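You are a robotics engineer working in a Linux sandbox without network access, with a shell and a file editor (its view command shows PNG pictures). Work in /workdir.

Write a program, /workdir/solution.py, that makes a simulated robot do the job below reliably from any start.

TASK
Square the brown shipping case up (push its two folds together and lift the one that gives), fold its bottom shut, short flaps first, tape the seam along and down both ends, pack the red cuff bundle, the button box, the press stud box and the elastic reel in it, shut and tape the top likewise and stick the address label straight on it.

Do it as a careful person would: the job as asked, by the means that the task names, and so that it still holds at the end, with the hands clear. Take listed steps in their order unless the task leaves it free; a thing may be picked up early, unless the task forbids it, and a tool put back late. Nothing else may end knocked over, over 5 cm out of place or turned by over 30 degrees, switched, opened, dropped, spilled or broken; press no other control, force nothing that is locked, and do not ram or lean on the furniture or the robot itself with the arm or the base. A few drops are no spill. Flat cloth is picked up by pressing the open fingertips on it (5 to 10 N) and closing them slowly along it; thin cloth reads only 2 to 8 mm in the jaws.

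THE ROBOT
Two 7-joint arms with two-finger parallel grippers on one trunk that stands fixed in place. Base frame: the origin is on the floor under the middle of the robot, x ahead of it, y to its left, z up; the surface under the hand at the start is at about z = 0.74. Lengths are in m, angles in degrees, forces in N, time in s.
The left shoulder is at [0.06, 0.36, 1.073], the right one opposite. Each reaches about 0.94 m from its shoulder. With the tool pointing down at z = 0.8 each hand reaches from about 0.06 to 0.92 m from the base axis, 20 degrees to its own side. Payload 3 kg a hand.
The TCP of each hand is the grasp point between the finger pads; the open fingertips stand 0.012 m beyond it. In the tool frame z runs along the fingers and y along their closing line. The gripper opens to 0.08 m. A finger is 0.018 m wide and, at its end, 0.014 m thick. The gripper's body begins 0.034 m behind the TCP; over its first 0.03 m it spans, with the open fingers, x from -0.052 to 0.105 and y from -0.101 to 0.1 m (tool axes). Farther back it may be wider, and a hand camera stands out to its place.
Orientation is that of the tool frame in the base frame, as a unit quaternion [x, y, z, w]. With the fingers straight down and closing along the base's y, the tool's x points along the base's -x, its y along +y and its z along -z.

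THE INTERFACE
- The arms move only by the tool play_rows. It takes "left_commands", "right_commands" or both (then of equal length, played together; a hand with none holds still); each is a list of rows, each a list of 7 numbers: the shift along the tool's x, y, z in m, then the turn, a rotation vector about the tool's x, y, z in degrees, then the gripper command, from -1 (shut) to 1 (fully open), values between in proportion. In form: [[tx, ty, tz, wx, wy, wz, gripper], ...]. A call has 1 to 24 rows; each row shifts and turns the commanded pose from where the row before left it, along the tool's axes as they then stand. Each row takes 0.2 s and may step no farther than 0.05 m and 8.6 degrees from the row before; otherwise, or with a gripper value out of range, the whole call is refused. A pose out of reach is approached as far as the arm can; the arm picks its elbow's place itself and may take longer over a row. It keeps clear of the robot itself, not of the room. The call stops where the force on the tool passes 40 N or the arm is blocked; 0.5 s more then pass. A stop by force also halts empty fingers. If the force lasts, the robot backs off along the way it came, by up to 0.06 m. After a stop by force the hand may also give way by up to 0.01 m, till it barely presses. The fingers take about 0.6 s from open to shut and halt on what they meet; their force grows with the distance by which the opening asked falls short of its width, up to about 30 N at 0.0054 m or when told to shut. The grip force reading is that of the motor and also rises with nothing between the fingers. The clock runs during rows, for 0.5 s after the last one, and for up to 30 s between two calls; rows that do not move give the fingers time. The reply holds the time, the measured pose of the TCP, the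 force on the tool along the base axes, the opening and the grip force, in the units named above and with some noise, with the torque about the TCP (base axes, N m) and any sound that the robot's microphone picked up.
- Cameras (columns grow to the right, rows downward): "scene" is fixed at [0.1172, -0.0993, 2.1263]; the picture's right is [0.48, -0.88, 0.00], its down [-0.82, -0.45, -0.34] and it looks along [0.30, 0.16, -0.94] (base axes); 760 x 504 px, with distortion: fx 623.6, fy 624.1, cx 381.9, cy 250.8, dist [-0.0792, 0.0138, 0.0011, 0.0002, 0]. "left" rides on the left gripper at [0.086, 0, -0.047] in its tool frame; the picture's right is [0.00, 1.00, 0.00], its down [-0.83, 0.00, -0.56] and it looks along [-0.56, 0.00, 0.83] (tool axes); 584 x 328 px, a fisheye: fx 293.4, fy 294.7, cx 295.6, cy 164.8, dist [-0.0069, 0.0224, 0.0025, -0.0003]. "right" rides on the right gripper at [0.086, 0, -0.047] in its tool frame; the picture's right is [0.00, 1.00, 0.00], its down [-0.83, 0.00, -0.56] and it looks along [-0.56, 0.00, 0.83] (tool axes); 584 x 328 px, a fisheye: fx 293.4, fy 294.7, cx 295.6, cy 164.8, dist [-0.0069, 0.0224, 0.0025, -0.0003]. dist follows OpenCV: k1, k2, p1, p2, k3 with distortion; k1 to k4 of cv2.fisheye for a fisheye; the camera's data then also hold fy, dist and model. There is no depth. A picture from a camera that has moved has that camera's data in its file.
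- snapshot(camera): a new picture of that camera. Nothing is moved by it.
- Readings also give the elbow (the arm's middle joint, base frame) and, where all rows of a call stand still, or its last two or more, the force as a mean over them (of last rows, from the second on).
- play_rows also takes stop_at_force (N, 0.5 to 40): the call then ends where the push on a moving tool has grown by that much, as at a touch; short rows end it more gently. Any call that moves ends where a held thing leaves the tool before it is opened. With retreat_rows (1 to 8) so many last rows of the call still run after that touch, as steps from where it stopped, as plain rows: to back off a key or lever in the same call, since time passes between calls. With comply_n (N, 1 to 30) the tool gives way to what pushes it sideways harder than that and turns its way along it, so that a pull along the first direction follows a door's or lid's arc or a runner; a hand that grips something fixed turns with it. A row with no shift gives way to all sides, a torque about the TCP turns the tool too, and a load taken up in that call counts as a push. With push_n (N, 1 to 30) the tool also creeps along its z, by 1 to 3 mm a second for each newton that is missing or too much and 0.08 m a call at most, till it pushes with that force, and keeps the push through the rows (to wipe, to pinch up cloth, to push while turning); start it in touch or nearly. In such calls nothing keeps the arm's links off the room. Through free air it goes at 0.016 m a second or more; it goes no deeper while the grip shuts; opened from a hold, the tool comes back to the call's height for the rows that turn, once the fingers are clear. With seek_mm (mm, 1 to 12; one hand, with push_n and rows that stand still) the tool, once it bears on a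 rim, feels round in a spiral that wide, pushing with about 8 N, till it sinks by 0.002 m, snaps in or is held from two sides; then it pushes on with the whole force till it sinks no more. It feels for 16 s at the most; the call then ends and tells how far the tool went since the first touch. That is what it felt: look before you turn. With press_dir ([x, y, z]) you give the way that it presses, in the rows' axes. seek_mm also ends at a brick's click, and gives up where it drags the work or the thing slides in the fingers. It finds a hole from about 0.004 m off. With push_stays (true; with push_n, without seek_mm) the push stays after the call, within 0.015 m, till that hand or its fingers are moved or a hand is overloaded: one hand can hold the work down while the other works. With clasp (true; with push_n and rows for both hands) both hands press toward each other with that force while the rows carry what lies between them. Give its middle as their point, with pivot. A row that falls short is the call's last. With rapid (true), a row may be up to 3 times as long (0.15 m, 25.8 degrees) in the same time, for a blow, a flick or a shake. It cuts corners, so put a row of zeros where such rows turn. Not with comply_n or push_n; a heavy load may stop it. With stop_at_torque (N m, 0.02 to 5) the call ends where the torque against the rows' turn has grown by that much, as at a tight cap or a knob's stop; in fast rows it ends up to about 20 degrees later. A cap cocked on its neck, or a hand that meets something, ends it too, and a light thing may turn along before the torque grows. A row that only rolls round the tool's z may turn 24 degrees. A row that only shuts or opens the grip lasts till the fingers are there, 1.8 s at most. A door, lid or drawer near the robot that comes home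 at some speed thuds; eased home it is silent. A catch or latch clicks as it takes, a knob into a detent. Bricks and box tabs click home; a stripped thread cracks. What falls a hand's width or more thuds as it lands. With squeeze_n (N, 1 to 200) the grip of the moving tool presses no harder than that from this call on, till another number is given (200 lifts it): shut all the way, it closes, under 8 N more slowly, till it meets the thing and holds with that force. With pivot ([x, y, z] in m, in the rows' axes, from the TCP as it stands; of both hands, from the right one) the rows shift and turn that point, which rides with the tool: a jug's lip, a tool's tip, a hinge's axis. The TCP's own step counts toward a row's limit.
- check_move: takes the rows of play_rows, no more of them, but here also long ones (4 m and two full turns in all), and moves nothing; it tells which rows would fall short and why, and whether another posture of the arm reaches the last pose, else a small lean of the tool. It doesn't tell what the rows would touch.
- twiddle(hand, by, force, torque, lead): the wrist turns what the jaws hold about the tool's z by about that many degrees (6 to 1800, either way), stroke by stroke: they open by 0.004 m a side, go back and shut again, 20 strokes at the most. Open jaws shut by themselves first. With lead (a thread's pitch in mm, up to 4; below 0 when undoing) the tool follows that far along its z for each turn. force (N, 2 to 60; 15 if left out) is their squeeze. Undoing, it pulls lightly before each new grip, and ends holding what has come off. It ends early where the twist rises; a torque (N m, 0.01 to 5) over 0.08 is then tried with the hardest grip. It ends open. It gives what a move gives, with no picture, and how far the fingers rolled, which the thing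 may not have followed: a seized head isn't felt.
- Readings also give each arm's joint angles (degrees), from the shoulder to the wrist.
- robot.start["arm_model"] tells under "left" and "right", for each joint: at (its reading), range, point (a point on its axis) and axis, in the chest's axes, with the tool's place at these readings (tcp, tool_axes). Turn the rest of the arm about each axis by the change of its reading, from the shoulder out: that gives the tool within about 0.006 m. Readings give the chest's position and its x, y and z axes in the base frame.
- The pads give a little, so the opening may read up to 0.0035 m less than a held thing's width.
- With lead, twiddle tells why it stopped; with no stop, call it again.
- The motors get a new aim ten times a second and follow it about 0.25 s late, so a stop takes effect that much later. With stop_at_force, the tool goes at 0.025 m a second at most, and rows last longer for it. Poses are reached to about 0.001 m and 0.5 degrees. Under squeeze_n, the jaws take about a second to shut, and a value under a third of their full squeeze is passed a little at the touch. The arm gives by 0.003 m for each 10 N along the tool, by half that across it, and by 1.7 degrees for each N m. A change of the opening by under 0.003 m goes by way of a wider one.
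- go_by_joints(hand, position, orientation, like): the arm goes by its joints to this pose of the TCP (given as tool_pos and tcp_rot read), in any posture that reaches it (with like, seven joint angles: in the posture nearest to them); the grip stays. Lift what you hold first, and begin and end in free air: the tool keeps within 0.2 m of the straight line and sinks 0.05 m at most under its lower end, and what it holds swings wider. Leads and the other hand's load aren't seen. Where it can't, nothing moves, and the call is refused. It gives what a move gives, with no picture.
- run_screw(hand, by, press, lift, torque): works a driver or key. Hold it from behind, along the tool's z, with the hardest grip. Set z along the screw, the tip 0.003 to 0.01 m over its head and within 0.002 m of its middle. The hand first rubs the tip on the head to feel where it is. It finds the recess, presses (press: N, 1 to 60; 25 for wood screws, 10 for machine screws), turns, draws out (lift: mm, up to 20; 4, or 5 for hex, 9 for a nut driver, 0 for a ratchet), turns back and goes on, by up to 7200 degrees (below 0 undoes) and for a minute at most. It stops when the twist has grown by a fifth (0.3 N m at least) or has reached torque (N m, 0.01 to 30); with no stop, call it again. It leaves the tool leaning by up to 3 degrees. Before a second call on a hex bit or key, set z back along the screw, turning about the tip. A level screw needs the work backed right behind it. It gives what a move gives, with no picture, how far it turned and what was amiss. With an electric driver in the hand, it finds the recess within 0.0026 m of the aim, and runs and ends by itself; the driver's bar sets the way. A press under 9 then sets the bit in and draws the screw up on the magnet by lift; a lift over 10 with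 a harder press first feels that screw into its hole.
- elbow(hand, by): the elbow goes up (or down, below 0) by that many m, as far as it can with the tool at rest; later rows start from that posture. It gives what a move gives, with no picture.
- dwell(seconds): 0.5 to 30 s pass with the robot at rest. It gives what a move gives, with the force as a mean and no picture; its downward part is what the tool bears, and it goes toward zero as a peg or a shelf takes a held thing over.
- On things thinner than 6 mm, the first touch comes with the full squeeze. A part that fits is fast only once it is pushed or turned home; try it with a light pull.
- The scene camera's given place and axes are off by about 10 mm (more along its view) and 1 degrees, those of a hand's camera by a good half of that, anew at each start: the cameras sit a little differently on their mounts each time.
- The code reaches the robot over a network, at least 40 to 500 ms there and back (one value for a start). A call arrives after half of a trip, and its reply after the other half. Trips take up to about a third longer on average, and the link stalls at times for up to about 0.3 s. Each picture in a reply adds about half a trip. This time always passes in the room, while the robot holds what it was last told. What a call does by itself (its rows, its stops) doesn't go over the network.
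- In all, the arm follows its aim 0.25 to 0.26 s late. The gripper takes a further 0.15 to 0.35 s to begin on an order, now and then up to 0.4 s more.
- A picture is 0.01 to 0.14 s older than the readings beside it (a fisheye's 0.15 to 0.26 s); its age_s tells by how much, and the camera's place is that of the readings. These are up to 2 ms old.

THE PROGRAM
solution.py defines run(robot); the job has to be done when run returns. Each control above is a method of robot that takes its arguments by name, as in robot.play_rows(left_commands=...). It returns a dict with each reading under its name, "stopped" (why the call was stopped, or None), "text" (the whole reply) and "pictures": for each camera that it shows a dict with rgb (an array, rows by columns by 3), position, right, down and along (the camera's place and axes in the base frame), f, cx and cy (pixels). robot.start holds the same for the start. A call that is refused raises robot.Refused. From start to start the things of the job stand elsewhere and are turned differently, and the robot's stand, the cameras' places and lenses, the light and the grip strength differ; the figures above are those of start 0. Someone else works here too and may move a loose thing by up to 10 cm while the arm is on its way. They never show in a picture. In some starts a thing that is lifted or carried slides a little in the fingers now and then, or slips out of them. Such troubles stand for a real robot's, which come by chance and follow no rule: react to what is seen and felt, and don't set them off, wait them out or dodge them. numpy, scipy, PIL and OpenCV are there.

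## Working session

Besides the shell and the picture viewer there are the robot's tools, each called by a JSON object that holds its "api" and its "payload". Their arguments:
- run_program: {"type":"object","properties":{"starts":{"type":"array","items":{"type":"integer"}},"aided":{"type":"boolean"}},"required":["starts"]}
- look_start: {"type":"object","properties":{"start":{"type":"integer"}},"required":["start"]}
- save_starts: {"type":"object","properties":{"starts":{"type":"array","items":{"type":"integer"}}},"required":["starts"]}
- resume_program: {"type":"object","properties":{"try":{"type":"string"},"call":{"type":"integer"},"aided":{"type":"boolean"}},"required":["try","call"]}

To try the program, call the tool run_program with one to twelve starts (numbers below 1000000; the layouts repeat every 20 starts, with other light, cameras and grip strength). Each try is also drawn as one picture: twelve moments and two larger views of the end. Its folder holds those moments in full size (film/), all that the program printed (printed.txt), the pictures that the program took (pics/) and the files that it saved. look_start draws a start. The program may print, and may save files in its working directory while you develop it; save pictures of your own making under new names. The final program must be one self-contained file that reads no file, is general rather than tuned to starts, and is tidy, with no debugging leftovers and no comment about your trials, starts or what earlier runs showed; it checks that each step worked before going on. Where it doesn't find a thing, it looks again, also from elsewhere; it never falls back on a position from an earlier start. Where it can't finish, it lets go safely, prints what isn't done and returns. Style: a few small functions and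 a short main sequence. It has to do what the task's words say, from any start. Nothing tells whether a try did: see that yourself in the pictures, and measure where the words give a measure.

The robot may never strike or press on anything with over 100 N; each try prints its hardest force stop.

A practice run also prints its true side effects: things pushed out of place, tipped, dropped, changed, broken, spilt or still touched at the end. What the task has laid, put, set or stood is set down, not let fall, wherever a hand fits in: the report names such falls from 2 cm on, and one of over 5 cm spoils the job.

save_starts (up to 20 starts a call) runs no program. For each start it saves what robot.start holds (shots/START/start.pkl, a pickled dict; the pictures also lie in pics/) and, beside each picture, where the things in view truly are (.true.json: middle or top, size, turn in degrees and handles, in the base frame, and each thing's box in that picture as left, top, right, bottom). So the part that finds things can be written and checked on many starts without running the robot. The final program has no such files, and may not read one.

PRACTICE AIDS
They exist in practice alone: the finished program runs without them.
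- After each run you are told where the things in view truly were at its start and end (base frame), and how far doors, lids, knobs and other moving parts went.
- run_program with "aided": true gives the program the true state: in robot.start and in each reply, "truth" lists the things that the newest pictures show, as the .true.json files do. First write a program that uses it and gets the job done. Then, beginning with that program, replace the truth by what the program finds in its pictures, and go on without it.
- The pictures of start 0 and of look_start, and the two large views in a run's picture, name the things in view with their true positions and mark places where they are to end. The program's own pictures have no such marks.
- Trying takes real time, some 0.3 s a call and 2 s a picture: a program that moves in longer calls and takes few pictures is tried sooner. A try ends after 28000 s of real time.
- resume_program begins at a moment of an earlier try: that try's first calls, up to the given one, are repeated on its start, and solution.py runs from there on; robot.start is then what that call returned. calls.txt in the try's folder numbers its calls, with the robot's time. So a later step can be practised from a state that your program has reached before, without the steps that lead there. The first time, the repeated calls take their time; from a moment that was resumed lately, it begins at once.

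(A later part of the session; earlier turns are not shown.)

{"api": "run_program", "payload": {"starts": [5,7,8,16], "aided": true}}

```text
start 5: the program ran to its end; ended at 253 s after 152 calls; force stops 0; side effects: none; picture: runs/058_start5/film.png
truly, at the start (base frame, m): brown shipping case middle [0.459, -0.061, 0.742], turned -95.0 degrees; red cuff bundle middle [0.417, 0.316, 0.762], turned -4.0 degrees; brown shipping case inside top [0.414, -0.058, 0.818], turned -95.0 degrees; button box middle [0.403, 0.189, 0.762], turned 80.0 degrees; press stud box middle [0.488, 0.18, 0.764], turned 88.0 degrees; elastic reel middle [0.503, 0.314, 0.766], turned -6.0 degrees; address label middle [0.744, -0.197, 0.815], turned -90.0 degrees; shipping case leaflet middle [0.774, 0.164, 0.873], turned -82.0 degrees; label feeder middle [0.77, -0.197, 0.777], turned -90.0 degrees; grey trims tray middle [0.453, 0.254, 0.748], turned -6.0 degrees; brown shipping case back top flap middle [0.535, -0.218, 0.751], turned to 0.0 degrees (shut 90.0, open 0.0); brown shipping case front top flap middle [0.547, -0.068, 0.742], turned to 0.0 degrees (shut 90.0, open 0.0); brown shipping case left top flap middle [0.546, -0.033, 0.748], turned to 0.0 degrees (shut 90.0, open 0.0); brown shipping case back wall middle [0.446, -0.211, 0.751], turned to 178.0 degrees (shut 90.0, open 0.0); brown shipping case left wall middle [0.461, -0.026, 0.748], turned to 2.0 degrees (shut 90.0, open 0.0); red tape gun middle [0.535, -0.403, 0.769], turned -6.0 degrees
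truly, at the end (base frame, m): brown shipping case middle [0.459, -0.061, 0.742], turned -95.0 degrees; red cuff bundle middle [0.417, 0.316, 0.762], turned -4.0 degrees; brown shipping case inside top [0.414, -0.058, 0.818], turned -95.0 degrees; button box middle [0.403, 0.189, 0.762], turned 80.0 degrees; press stud box middle [0.488, 0.18, 0.764], turned 88.0 degrees; elastic reel middle [0.503, 0.314, 0.766], turned -6.0 degrees; address label middle [0.744, -0.197, 0.815], turned -90.0 degrees; shipping case leaflet middle [0.774, 0.164, 0.873], turned -82.0 degrees
truly, parts that move: brown shipping case back top flap turns from 90 (shut) to 0 (open) degrees: 0 at the start, 0 to 0 on the way, 0 at the end; brown shipping case front top flap turns from 90 (shut) to 0 (open) degrees: 0 at the start, 0 to 0 on the way, 0 at the end; brown shipping case left top flap turns from 90 (shut) to 0 (open) degrees: 0 at the start, 0 to 0 on the way, 0 at the end; brown shipping case back wall turns from 90 (shut) to 0 (open) degrees: 178 at the start, 178 to 178 on the way, 178 at the end; brown shipping case left wall turns from 90 (shut) to 0 (open) degrees: 2 at the start, 2 to 2 on the way, 2 at the end; brown shipping case back bottom flap turns from 90 (shut) to 0 (open) degrees: 0 at the start, 0 to 0 on the way, 0 at the end; brown shipping case front bottom flap turns from 90 (shut) to 0 (open) degrees: 0 at the start, 0 to 0 on the way, 0 at the end; brown shipping case left bottom flap turns from 90 (shut) to 0 (open) degrees: 0 at the start, 0 to 0 on the way, 0 at the end
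trouble I cannot reach the tape gun

start 7: the program crashed; ended at 239 s after 123 calls; force stops 0; side effects: none; picture: runs/058_start7/film.png
truly, at the start (base frame, m): brown shipping case middle [0.504, -0.179, 0.742], turned -78.0 degrees; red cuff bundle middle [0.62, 0.134, 0.762], turned -101.0 degrees; brown shipping case inside top [0.461, -0.189, 0.818], turned -78.0 degrees; button box middle [0.495, 0.162, 0.762], turned -17.0 degrees; press stud box middle [0.476, 0.08, 0.764], turned -9.0 degrees; elastic reel middle [0.607, 0.048, 0.766], turned -103.0 degrees; address label middle [0.788, -0.35, 0.815], turned -97.0 degrees; brown shipping case back bottom flap middle [0.45, -0.345, 0.751], turned to 0.0 degrees (shut 90.0, open 0.0); brown shipping case back wall middle [0.537, -0.326, 0.751], turned to 178.0 degrees (shut 90.0, open 0.0); brown shipping case front bottom flap middle [0.418, -0.199, 0.742], turned to 0.0 degrees (shut 90.0, open 0.0); grey trims tray middle [0.554, 0.106, 0.748], turned -103.0 degrees; brown shipping case left bottom flap middle [0.414, -0.163, 0.748], turned to 0.0 degrees (shut 90.0, open 0.0); brown shipping case left wall middle [0.497, -0.145, 0.748], turned to 2.0 degrees (shut 90.0, open 0.0); brown shipping case back top flap middle [0.623, -0.307, 0.751], turned to 0.0 degrees (shut 90.0, open 0.0); brown shipping case front top flap middle [0.591, -0.16, 0.742], turned to 0.0 degrees (shut 90.0, open 0.0); brown shipping case left top flap middle [0.58, -0.127, 0.748], turned to 0.0 degrees (shut 90.0, open 0.0)
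truly, at the end (base frame, m): brown shipping case middle [0.504, -0.179, 0.742], turned -78.0 degrees; red cuff bundle middle [0.62, 0.134, 0.762], turned -101.0 degrees; brown shipping case inside top [0.461, -0.189, 0.818], turned -78.0 degrees; button box middle [0.495, 0.162, 0.762], turned -17.0 degrees; press stud box middle [0.476, 0.08, 0.764], turned -9.0 degrees; elastic reel middle [0.607, 0.048, 0.766], turned -103.0 degrees; address label middle [0.788, -0.35, 0.815], turned -97.0 degrees; red tape gun middle [0.592, -0.67, 0.769], turned 65.0 degrees; brown shipping case right bottom flap middle [0.461, -0.378, 0.744], turned to -0.0 degrees (shut 90.0, open 0.0); brown shipping case right wall middle [0.544, -0.36, 0.744], turned to 2.0 degrees (shut 90.0, open 0.0); brown shipping case back bottom flap middle [0.45, -0.345, 0.751], turned to 0.0 degrees (shut 90.0, open 0.0); brown shipping case back wall middle [0.537, -0.326, 0.751], turned to 178.0 degrees (shut 90.0, open 0.0); brown shipping case right top flap middle [0.627, -0.342, 0.744], turned to -0.0 degrees (shut 90.0, open 0.0); brown shipping case back top flap middle [0.623, -0.307, 0.751], turned to 0.0 degrees (shut 90.0, open 0.0); label feeder middle [0.813, -0.353, 0.777], turned -97.0 degrees
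truly, parts that move: brown shipping case back bottom flap turns from 90 (shut) to 0 (open) degrees: 0 at the start, 0 to 0 on the way, 0 at the end; brown shipping case back wall turns from 90 (shut) to 0 (open) degrees: 178 at the start, 178 to 178 on the way, 178 at the end; brown shipping case front bottom flap turns from 90 (shut) to 0 (open) degrees: 0 at the start, 0 to 0 on the way, 0 at the end; brown shipping case left bottom flap turns from 90 (shut) to 0 (open) degrees: 0 at the start, 0 to 0 on the way, 0 at the end; brown shipping case left wall turns from 90 (shut) to 0 (open) degrees: 2 at the start, 2 to 2 on the way, 2 at the end; brown shipping case back top flap turns from 90 (shut) to 0 (open) degrees: 0 at the start, 0 to 0 on the way, 0 at the end; brown shipping case front top flap turns from 90 (shut) to 0 (open) degrees: 0 at the start, 0 to 0 on the way, 0 at the end; brown shipping case left top flap turns from 90 (shut) to 0 (open) degrees: 0 at the start, 0 to 0 on the way, 0 at the end
Traceback (most recent call last):
  File "solution.py", line 1947, in run
    take_gun(b, [])
    ~~~~~~~~^^^^^^^
  File "solution.py", line 1449, in take_gun
    check(arms.gap('right') > .015, 'the tape gun slipped from the fingers')
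    ~~~~~^^^^^^^^^^^^^^^^^^^^^^^^^^^^^^^^^^^^^^^^^^^^^^^^^^^^^^^^^^^^^^^^^^^
  File "solution.py", line 26, in check
    raise Trouble(what)
<run_path>.Trouble: the tape gun slipped from the fingers

During handling of the above exception, another exception occurred:

Traceback (most recent call last):
  File "solution.py", line 1956, in run
    except Exception as e: log('setup', repr(e)); b.let_go(); b.forget(GUN)
                                                  ~~~~~~~~^^
  File "solution.py", line 1182, in let_go
    arms.rise(*HANDS)
    ~~~~~~~~~^^^^^^^^
  File "solution.py", line 561, in rise
    self.move({hand: [raised(hand, self.aim[hand], pull)] for hand in low})
    ~~~~~~~~~^^^^^^^^^^^^^^^^^^^^^^^^^^^^^^^^^^^^^^^^^^^^^^^^^^^^^^^^^^^^^^
  File "solution.py", line 514, in move
    raise Trouble(stopped) if stopped else OutOfReach('a pose was out of reach')
<run_path>.Trouble: stopped in row 1 (right hand): the held thing left the tool; the commanded pose is now the measured one

start 8: the program ran to its end; ended at 286 s after 152 calls; force stops 0; side effects: none; picture: runs/058_start8/film.png
truly, at the start (base frame, m): brown shipping case middle [0.577, 0.064, 0.742], turned -65.0 degrees; red cuff bundle middle [0.553, 0.466, 0.762], turned 49.0 degrees; brown shipping case inside top [0.537, 0.045, 0.818], turned -65.0 degrees; button box middle [0.646, 0.379, 0.762], turned 133.0 degrees; press stud box middle [0.704, 0.441, 0.764], turned 141.0 degrees; elastic reel middle [0.607, 0.534, 0.766], turned 47.0 degrees; address label middle [0.833, -0.115, 0.815], turned -101.0 degrees; brown shipping case back bottom flap middle [0.561, -0.11, 0.751], turned to 0.0 degrees (shut 90.0, open 0.0); brown shipping case front bottom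 flap middle [0.497, 0.026, 0.742], turned to 0.0 degrees (shut 90.0, open 0.0); brown shipping case left bottom flap middle [0.485, 0.059, 0.748], turned to 0.0 degrees (shut 90.0, open 0.0); brown shipping case back wall middle [0.641, -0.072, 0.751], turned to 178.0 degrees (shut 90.0, open 0.0); brown shipping case left wall middle [0.562, 0.096, 0.748], turned to 2.0 degrees (shut 90.0, open 0.0); grey trims tray middle [0.624, 0.457, 0.748], turned 47.0 degrees; brown shipping case back top flap middle [0.721, -0.034, 0.751], turned to 0.0 degrees (shut 90.0, open 0.0); brown shipping case front top flap middle [0.657, 0.102, 0.742], turned to 0.0 degrees (shut 90.0, open 0.0); brown shipping case left top flap middle [0.639, 0.132, 0.748], turned to 0.0 degrees (shut 90.0, open 0.0)
truly, at the end (base frame, m): brown shipping case middle [0.577, 0.064, 0.742], turned -65.0 degrees; red cuff bundle middle [0.553, 0.466, 0.762], turned 49.0 degrees; brown shipping case inside top [0.537, 0.045, 0.818], turned -65.0 degrees; button box middle [0.646, 0.379, 0.762], turned 133.0 degrees; press stud box middle [0.704, 0.441, 0.764], turned 141.0 degrees; elastic reel middle [0.607, 0.534, 0.766], turned 47.0 degrees; address label middle [0.833, -0.115, 0.815], turned -101.0 degrees
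truly, parts that move: brown shipping case back bottom flap turns from 90 (shut) to 0 (open) degrees: 0 at the start, 0 to 0 on the way, 0 at the end; brown shipping case front bottom flap turns from 90 (shut) to 0 (open) degrees: 0 at the start, 0 to 0 on the way, 0 at the end; brown shipping case left bottom flap turns from 90 (shut) to 0 (open) degrees: 0 at the start, 0 to 0 on the way, 0 at the end; brown shipping case back wall turns from 90 (shut) to 0 (open) degrees: 178 at the start, 178 to 178 on the way, 178 at the end; brown shipping case left wall turns from 90 (shut) to 0 (open) degrees: 2 at the start, 2 to 2 on the way, 2 at the end; brown shipping case back top flap turns from 90 (shut) to 0 (open) degrees: 0 at the start, 0 to 0 on the way, 0 at the end; brown shipping case front top flap turns from 90 (shut) to 0 (open) degrees: 0 at the start, 0 to 0 on the way, 0 at the end; brown shipping case left top flap turns from 90 (shut) to 0 (open) degrees: 0 at the start, 0 to 0 on the way, 0 at the end
trouble I cannot reach the tape gun

start 16: the program ran to its end; ended at 380 s after 198 calls; force stops 0; side effects: none; picture: runs/058_start16/film.png
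truly, at the start (base frame, m): brown shipping case middle [0.516, 0.173, 0.742], turned -93.0 degrees; red cuff bundle middle [0.603, 0.479, 0.762], turned -92.0 degrees; brown shipping case inside top [0.472, 0.175, 0.818], turned -93.0 degrees; button box middle [0.475, 0.487, 0.762], turned -8.0 degrees; press stud box middle [0.47, 0.402, 0.764], turned 0.0 degrees; elastic reel middle [0.605, 0.393, 0.766], turned -94.0 degrees; address label middle [0.833, -0.207, 0.815], turned -98.0 degrees; brown shipping case back top flap middle [0.596, 0.018, 0.751], turned to 0.0 degrees (shut 90.0, open 0.0); brown shipping case back wall middle [0.507, 0.023, 0.751], turned to 178.0 degrees (shut 90.0, open 0.0); brown shipping case back bottom flap middle [0.418, 0.028, 0.751], turned to 0.0 degrees (shut 90.0, open 0.0); grey trims tray middle [0.543, 0.441, 0.748], turned -94.0 degrees; brown shipping case front top flap middle [0.605, 0.167, 0.742], turned to 0.0 degrees (shut 90.0, open 0.0); brown shipping case left top flap middle [0.603, 0.202, 0.748], turned to 0.0 degrees (shut 90.0, open 0.0); brown shipping case left wall middle [0.518, 0.208, 0.748], turned to 2.0 degrees (shut 90.0, open 0.0); brown shipping case front bottom flap middle [0.427, 0.178, 0.742], turned to 0.0 degrees (shut 90.0, open 0.0); red tape gun middle [0.556, -0.306, 0.769], turned -5.0 degrees
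truly, at the end (base frame, m): red cuff bundle middle [0.603, 0.479, 0.762], turned -92.0 degrees; brown shipping case inside top [0.472, 0.175, 0.818], turned -93.0 degrees; button box middle [0.475, 0.487, 0.762], turned -8.0 degrees; press stud box middle [0.47, 0.402, 0.764], turned 0.0 degrees; elastic reel middle [0.605, 0.393, 0.766], turned -94.0 degrees; address label middle [0.833, -0.207, 0.815], turned -98.0 degrees; grey trims tray middle [0.543, 0.441, 0.748], turned -94.0 degrees; red tape gun middle [0.549, -0.323, 0.769], turned 1.0 degrees
truly, parts that move: brown shipping case back top flap turns from 90 (shut) to 0 (open) degrees: 0 at the start, 0 to 0 on the way, 0 at the end; brown shipping case back wall turns from 90 (shut) to 0 (open) degrees: 178 at the start, 178 to 178 on the way, 178 at the end; brown shipping case back bottom flap turns from 90 (shut) to 0 (open) degrees: 0 at the start, 0 to 0 on the way, 0 at the end; brown shipping case front top flap turns from 90 (shut) to 0 (open) degrees: 0 at the start, 0 to 0 on the way, 0 at the end; brown shipping case left top flap turns from 90 (shut) to 0 (open) degrees: 0 at the start, 0 to 0 on the way, 0 at the end; brown shipping case left wall turns from 90 (shut) to 0 (open) degrees: 2 at the start, 2 to 2 on the way, 2 at the end; brown shipping case front bottom flap turns from 90 (shut) to 0 (open) degrees: 0 at the start, 0 to 0 on the way, 0 at the end; brown shipping case left bottom flap turns from 90 (shut) to 0 (open) degrees: 0 at the start, 0 to 0 on the way, 0 at the end
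```

```bash
cd /workdir; ls; ls runs | tail -20; for s in 7; do echo == $s; grep -v "refit\|best of\|  fit" runs/058_start$s/log.txt | cut -c1-220 | tail -60; done
```

```text
aik.py
an.py
dev
ed.py
jo
k1.py
k2.py
k3.py
k4.py
k5.py
k6.py
lay.py
layouts.pkl
lg
mk
mock
mock_a.txt
mock_b.txt
mont.py
pic.py
pics
runs
shots
show
solution.py
src
src_048
src_050
src_053
src_054
src_055
src_056
start0
t_c2.py
t_c3.py
t_c73.py
t_cal.py
t_case.py
t_col.py
t_e2.py
t_edge.py
t_ends.py
t_fallen.py
t_find.py
t_gun.py
t_hold.py
t_l1.py
t_l2.py
t_lay.py
t_lib.py
t_meet.py
t_mock.py
t_p2.py
t_p3.py
t_plan.py
t_q6.py
t_reach.py
t_reel.py
t_ref.py
t_rips.py
t_rolls.py
t_see.py
t_still.py
t_tail.py
tr.py
v
056_start142
056_start144
056_start145
056_start147
056_start150
056_start151
056_start152
056_start153
056_start155
056_start157
057_start1
057_start10
057_start13
057_start2
057_start5
057_start7
058_start16
058_start5
058_start7
058_start8
== 7
FLIP
  REFUSED 22 go_by_joints it found no way there; nothing moved right [ 0.7  -0.56  1.18] [ 52.   4. -72. 114.  58.  32. -73.] [63.1, -58.4, -62.1, 115.6, -49.7, 98.0, -182.3]
setup Trouble('flipped')
  TRUE None
  SEEN [ 0.5703 -0.5982  0.765 ] 11 180.0
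  REFUSED 67 go_by_joints it found no way there; nothing moved right [ 0.7  -0.56  1.18] [ 52.   4. -72. 114.  58.  32. -73.] [56.6, -62.8, -57.8, 121.2, -49.7, 100.1, -181.9]
  TRUE None
  SEEN [ 0.5891 -0.5611  0.769 ] 10 0.0
  AFTER ([0.589, -0.56, 0.769], 11.0, 0, [[0.501, -0.595, 0.769]]) home [ 0.6052 -0.5565 11.875 ] call 107
setup Trouble('the tape gun slipped from the fingers')
```

```bash
cd /workdir; cat dev/x_drop.py; cat show; wc -l src/*.py
```

```text
def true_gun():
    t = TRUTH.get('red tape gun'); return t and (t['centre'], t['yaw'], t['tilt'], t['handles'])
def spy_fallen(views, allowed, f=locate_fallen_gun):
    with open('fallen.pkl', 'ab') as o: pickle.dump(([(v.hand, v.gap, v.pose, cv2.imencode('.png', v.rgb)[1], v.focal, v.centre, v.lens) for v in views], BENCH[0].arms.tables, BENCH[0].gun_home, true_gun()), o)
    log('  TRUE', true_gun()); gun, roll = f(views, allowed); log('  SEEN', put(gun, (0, 0, .029)), f'{yaw_of(gun):.0f}', roll); return gun, roll
locate_fallen_gun = spy_fallen
BENCH = []
def run(robot):
    robot = Spy(robot); ROBOT[:] = [robot]; b = Bench(Arms(robot)); BENCH[:] = [b]; b.survey(); a = b.arms
    rng = np.random.default_rng(int(abs(b.place[GUN][0, 3]) * 1e6)); b.top = .0; b.case = spot(1.5, 0, 0); b.skew = 90
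    for kind in (2, 0):
        try:
            if kind == 2:
                b.gun_home = b.place.pop(GUN); log('FLIP'); right_gun(b, b.gun_home @ shift(0, -.0356, .058) @ turn(X, 180), 180); raise Trouble('flipped')
            take_gun(b, [])
            roll, z = [(75, .125), (-80, .125), (rng.choice([-1, 1]) * 125, .18), (0, .035)][kind]
            opts = []
            for yaw in (range(100, 261, 20) if kind == 3 else range(-30, 31, 15)):
                for dy in (.03, .08):
                    T = spot(*put(b.gun_home, (.036, 0, 0))[:2] + (0, dy), yaw) @ shift(0, 0, z) @ turn(X, roll) @ shift(-.036, 0, -.029)
                    opts.append((T, rng.random() * 6, [{'right': [T @ GUN_GRIP]}], put(T, np.vstack(GUN_PARTS))))
            T = best(opts, b.obstacles())[0] @ GUN_GRIP
            log('DROP', roll, 'call', robot.n); a.swing({'right': [T]}); a.go('right', T); a.jaws('right', .08); a.go('right', T @ shift(0, 0, -.07))
        except Exception as e: log('setup', repr(e)); b.let_go(); b.forget(GUN)
        for again in range(1):
            try:
                b.let_go(); regain_gun(b); a.park(*HANDS)
                TRUTH.clear(); robot.snapshot(camera='scene'); log('  AFTER', true_gun(), 'home', planar(b.gun_home), 'call', robot.n)
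                break
            except Exception as e: print('trouble', e)
        else: return
#!/bin/bash
# show RUN a b [width]
awk -v a=$2 -v b=$3 '($1+0>=a && $1+0<=b)' /workdir/runs/$1/trace.txt | sed -e 's/<<lambda>:[0-9]*//' -e 's/stopped in row \([0-9]*\) ([a-z]* hand): the force on the tool changed.*/touch@\1/' -e 's/<[a-z_]*:[0-9]* \([lr]\) \[/ \1 [/' -e 's/  */ /g' -e 's/0\././g' | cut -c1-${4:-150}
   93 src/a_geo.py
  313 src/b_see.py
  209 src/c_arms.py
  253 src/d_ways.py
   85 src/e_plan.py
  229 src/f_bench.py
  626 src/g_job.py
  124 src/z_dev.py
 1932 total
```

```bash
cd /workdir; cat src/a_geo.py src/c_arms.py
```

```text
"""Squares up, tapes, packs and labels the shipping case with two arms."""
import contextlib
import itertools

import cv2
import numpy as np
from scipy.optimize import least_squares
from scipy.spatial import ConvexHull
from scipy.spatial.transform import Rotation

HANDS = ('left', 'right')
X, Y, UP = np.eye(3)
TABLE = .74


class Trouble(Exception):
    """A step did not work."""


class OutOfReach(Trouble):
    """A hand could not get to its pose."""


def check(good, what):
    if not good:
        raise Trouble(what)


# ---------------------------------------------------------------- geometry (a pose is a 4 x 4 matrix)

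def vec(*v):
    return np.array(v, float)


def sind(a):
    return np.sin(np.radians(a))


def cosd(a):
    return np.cos(np.radians(a))


def shift(*v):
    T = np.eye(4)
    T[:3, 3] = np.ravel(v)
    return T


def turn(axis, degrees):
    T = np.eye(4)
    T[:3, :3] = Rotation.from_rotvec(axis * np.radians(degrees)).as_matrix()
    return T


def spot(x, y, yaw):
    """The frame of a thing that stands on the table."""
    return shift(x, y, TABLE) @ turn(UP, yaw)


def yaw_of(T):
    return np.degrees(np.arctan2(T[1, 0], T[0, 0]))


def planar(T):
    return vec(T[0, 3], T[1, 3], yaw_of(T))


def put(T, points):
    return np.asarray(points) @ T[:3, :3].T + T[:3, 3]


def inv(T):
    return np.linalg.inv(T)


def apart(a, b):
    """Distance and angle between two poses."""
    return np.linalg.norm(a[:3, 3] - b[:3, 3]), np.degrees(Rotation.from_matrix(a[:3, :3].T @ b[:3, :3]).magnitude())


def blend(a, b, n):
    """n even steps from pose a to pose b."""
    axis = Rotation.from_matrix(a[:3, :3].T @ b[:3, :3]).as_rotvec(degrees=True)
    return [shift((b[:3, 3] - a[:3, 3]) * k / n) @ a @ turn(axis, k / n) for k in range(1, n + 1)]


def count(a, b, step, swivel):
    distance, angle = apart(a, b)
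    return max(1, int(np.ceil(max(distance / step, angle / swivel) - 1e-6)))


def lifted(T, height):
    return shift(0, 0, height) @ T


# ---------------------------------------------------------------- the arms

SHOULDER = {'left': vec(.06, .36, 1.073), 'right': vec(.06, -.36, 1.073)}
LIMITS = np.radians([[-164, 164], [-99, 99], [-164, 164], [38, 174], [-164, 164], [-33, 179], [-209, 119]])
UPPER, FORE = vec(.0825, 0, .316), vec(-.0825, 0, .384)
HIGH = TABLE + .37


def leaning(lean):
    """Fingers down and closing along y, the camera toward +x, the wrist leaning that way."""
    return turn(Y, lean) @ turn(X, 180)


def postures(hand, T):
    """All joint postures that give a pose, sampled over the last joint."""
    def about(axis, q):
        return Rotation.from_euler(axis, q[:, None])
    sign, q7 = (1 if hand == 'right' else -1), np.linspace(*LIMITS[6], 90)
    link = Rotation.from_matrix(T[:3, :3]) * about('z', -sign * q7)
    wrist = T[:3, 3] + link.apply(vec(.088, 0, -.207)) - SHOULDER[hand]
    bend = ((wrist ** 2).sum(1) - UPPER @ UPPER - FORE @ FORE) / (2 * np.linalg.norm(UPPER) * np.linalg.norm(FORE))
    q4 = np.arccos(np.clip(bend, -1, 1)) + np.arctan2(.0825, .316) + np.arctan2(.0825, .384)
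    m, k = -about('y', -q4).apply(UPPER) - FORE, link.inv().apply(-wrist)
    side, found = m[:, 0] ** 2 - k[:, 1] ** 2, []
    for x in (np.sqrt(abs(side)), -np.sqrt(abs(side))):
        q6 = (np.arctan2(x, m[:, 2]) - np.arctan2(k[:, 0], k[:, 2]) + 1.8) % (2 * np.pi) - 1.8
        q5 = (np.arctan2(m[:, 1], m[:, 0]) - np.arctan2(k[:, 1], x) + np.pi) % (2 * np.pi) - np.pi
        M = (link * (about('y', q4) * about('z', q5) * about('y', q6)).inv()).as_matrix()
        f = np.where(M[:, 0, 2] < 0, -1, 1)
        q1, q3 = np.arctan2(f * M[:, 1, 2], f * M[:, 0, 2]), np.arctan2(f * M[:, 2, 1], -f * M[:, 2, 0])
        q2 = f * np.arccos(np.clip(M[:, 2, 2], -1, 1))
        found.append(np.c_[sign * q1, q2, sign * q3, q4, sign * q5, q6, q7][(side > 0) & (abs(bend) < 1)])
    return np.vstack(found)


def ease(hand, way):
    """How far (degrees) the arm can stay from its joint limits along a way, and the posture to begin it in."""
    way = way[:1] + [T for a, b in zip(way, way[1:]) for T in blend(a, b, count(a, b, .06, 15))]
    value, later, reached = None, None, True
    for T in way[::-1]:
        Q = postures(hand, T)
        if not len(Q):
            reached = False
            continue
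        awkward = 7 * abs(np.sin(Q[:, 1]) * np.sin(Q[:, 2])) + abs(Q[:, 2]) + .5 * abs(Q[:, 0])
        worth = np.minimum(np.degrees(np.minimum(Q - LIMITS[:, 0], LIMITS[:, 1] - Q).min(1)), 30) - awkward
        if later is not None:
            jump = abs(Q[:, None] - later[None])[..., [1, 3, 4, 5, 6]].max(2)
            worth = np.minimum(worth, np.where(jump < .6, value - .2 * jump, -99).max(1)) - .01 * awkward
        value, later = worth, Q
    if later is None:
        return -99, None
    value = value - 30 * np.maximum(abs(later[:, 4]) - 1.6, 0)  # the robot finds no path into a flipped wrist
    return value.max() if reached else -99, np.degrees(later[value.argmax()])


class Arms:
    """Moves the hands through poses in the base frame, and keeps what they feel and hear."""

    def __init__(self, robot):
        self.robot, self.now, self.heard = robot, robot.start, []
        self.aim = {hand: self.pose(hand) for hand in HANDS}
        self.grip = {hand: 1. for hand in HANDS}
        self.mounts = self.tables = None

    def pose(self, hand):
        T = shift(self.now[hand + '_tool_pos'])
        T[:3, :3] = Rotation.from_quat(self.now[hand + '_tcp_rot']).as_matrix()
        return T

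    def force(self, hand):
        return np.array(self.now[hand + '_force'])

    def gap(self, hand):
        return self.now[hand + '_finger_gap']

    def note(self, reply):
        self.now = reply
        self.heard += [word for line in reply['text'].split('\n') if line.startswith('heard:') for word in line[7:].split(', ')]
        return reply['stopped']

    def trust(self, *hands):
        """Counts further moves from where the hands truly are."""
        for hand in hands:
            self.aim[hand] = shift(self.pose(hand)[:3, 3] - self.aim[hand][:3, 3]) @ self.aim[hand]

    def move(self, ways, step=.045, swivel=8, still=0, **options):
        """Plays one list of poses for each hand; true if it ended early at the touch asked for."""
        rows = {hand: [] for hand in ways}
        for poses in zip(*ways.values()):
            n = max(count(self.aim[hand], T, step, swivel) for hand, T in zip(ways, poses))
            for hand, T in zip(ways, poses):
                for after in blend(self.aim[hand], T, n):
                    change = inv(self.aim[hand]) @ after
                    twist = Rotation.from_matrix(change[:3, :3]).as_rotvec(degrees=True)
                    rows[hand].append([*change[:3, 3].tolist(), *twist.tolist(), self.grip[hand]])
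                    self.aim[hand] = after
        rows = {hand + '_commands': r + [[0.] * 6 + [self.grip[hand]]] * still for hand, r in rows.items()}
        for first in range(0, max(map(len, rows.values())), 24):
            stopped = self.note(self.robot.play_rows(**{key: r[first:first + 24] for key, r in rows.items()}, **options))
            if stopped and 'stop_at_force' in options and 'now the measured' not in stopped:
                self.trust(*ways)
                return True
            if stopped or 'reach' in self.now['text']:
                self.aim = {hand: self.pose(hand) for hand in HANDS}
                raise Trouble(stopped) if stopped else OutOfReach('a pose was out of reach')
        return False

    def go(self, hand, *poses, **options):
        return self.move({hand: poses}, **options)

    def open(self, hand, width):
        self.grip[hand] = float(np.clip(width / .04 - 1, -1, 1))

    def jaws(self, hand, width, **options):
        self.open(hand, width)
        self.go(hand, self.aim[hand], still=6, **options)
        return self.gap(hand)

    def shut(self, hand, force=200):
        """Shuts the jaws on something stiff, where a short jolt does no harm."""
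        try:
            return self.jaws(hand, 0, squeeze_n=force)
        except Trouble:
            return self.jaws(hand, 0)

    def wait(self, seconds):
        self.note(self.robot.dwell(seconds=seconds))

    def by(self, hand, change, **options):
        return self.go(hand, shift(change) @ self.aim[hand], **options)

    def press(self, hand, pose, direction, force, most):
        """Goes from free air to the pose and feels its way on till it presses with the force, or till what it holds
        pries the jaws apart; gives how far and how hard."""
        self.wait(.6)
        free, gap, went = self.force(hand), self.gap(hand), 0
        self.go(hand, pose, step=.006, still=3)
        while True:
            felt = (free - self.force(hand)) @ direction
            if felt > .85 * force or went >= most or self.grip[hand] == -1 and self.gap(hand) > gap + .00035:
                return went, felt
            step = np.clip((force - felt) * .0004, .001, .003)
            self.by(hand, direction * step, still=3)
            went += step

    def rise(self, *hands):
        """Lifts the hands high over the table; where an arm falls short, it is drawn toward its shoulder."""
        for pull in (0, .04, .08):
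            low = [hand for hand in hands if self.aim[hand][2, 3] < HIGH - .01]
            if low:
                with contextlib.suppress(OutOfReach):
                    self.move({hand: [raised(hand, self.aim[hand], pull)] for hand in low})

    def by_joints(self, hand, way):
        """Goes to the start of a way in the posture that suits all of it; false if the robot finds no path."""
        like = ease(hand, way)[1]
        check(like is not None, 'a pose is out of reach')
        try:
            stopped = self.note(self.robot.go_by_joints(
                hand=hand, position=way[0][:3, 3].tolist(), like=like.tolist(),
                orientation=Rotation.from_matrix(way[0][:3, :3]).as_quat().tolist()))
        except self.robot.Refused:
            return False
        self.aim[hand] = self.pose(hand) if stopped else way[0]
        check(not stopped, stopped)
        return True

    def swing(self, ways):
        """Brings each hand high over the start of its way, in the posture that suits the whole way."""
        self.rise(*ways)
        ways = {hand: [raised(hand, way[0]), *way] for hand, way in ways.items()}
        order = sorted(ways, key=lambda hand: -elbow_room({h: [ways[h][0] if h == hand else self.aim[h]] for h in HANDS}))
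        stuck = [hand for hand in order if not self.by_joints(hand, ways[hand])]
        stuck = [hand for hand in stuck if len(stuck) == len(ways) or not self.by_joints(hand, ways[hand])]
        for hand in stuck:
            self.by_joints(hand, [parked(hand)])
        for hand in stuck:
            if not self.by_joints(hand, ways[hand]):
                self.go(hand, ways[hand][0])

    def park(self, *hands):
        self.swing({hand: [parked(hand)] for hand in hands if not np.allclose(self.aim[hand], parked(hand), atol=.01)})

    def look(self, *hands):
        self.move({hand: [self.aim[hand]] for hand in hands}, still=1)
        views = [View(self.robot.snapshot(camera=hand)['pictures'][hand], hand, self.gap(hand)) for hand in hands]
        return [v.correct(self.mounts[v.hand], self.tables[v.hand]) for v in views] if self.mounts else views


def raised(hand, T, pull=0):
    """A pose high over T, drawn toward the shoulder where the arm would be too short."""
    T = lifted(T, max(0, HIGH - T[2, 3]))
    arm = (put(T, (0, 0, -.207)) - SHOULDER[hand]) * (1, 1, 0)
    return shift(arm / np.linalg.norm(arm) * (min(0, .68 - np.linalg.norm(arm)) - pull)) @ T


def overview(hand, number):
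    """One of six poses from which the hand's camera sees much of the table."""
    x, y, azimuth, tilt = ((.38, .22, 180, 20), (.55, .4, 90, 25), (.74, .22, 10, 15),
                           (.62, .3, 45, 5), (.48, .5, 120, 10), (.46, .2, 165, 30))[number]
    side = 1 if hand == 'left' else -1
    return spot(x, y * side, azimuth * side) @ shift(0, 0, .52) @ leaning(tilt - 34) @ shift(-.086, 0, .047)


def parked(hand):
    return spot(.45, .52 if hand == 'left' else -.52, 180) @ shift(0, 0, .4) @ leaning(0)
```

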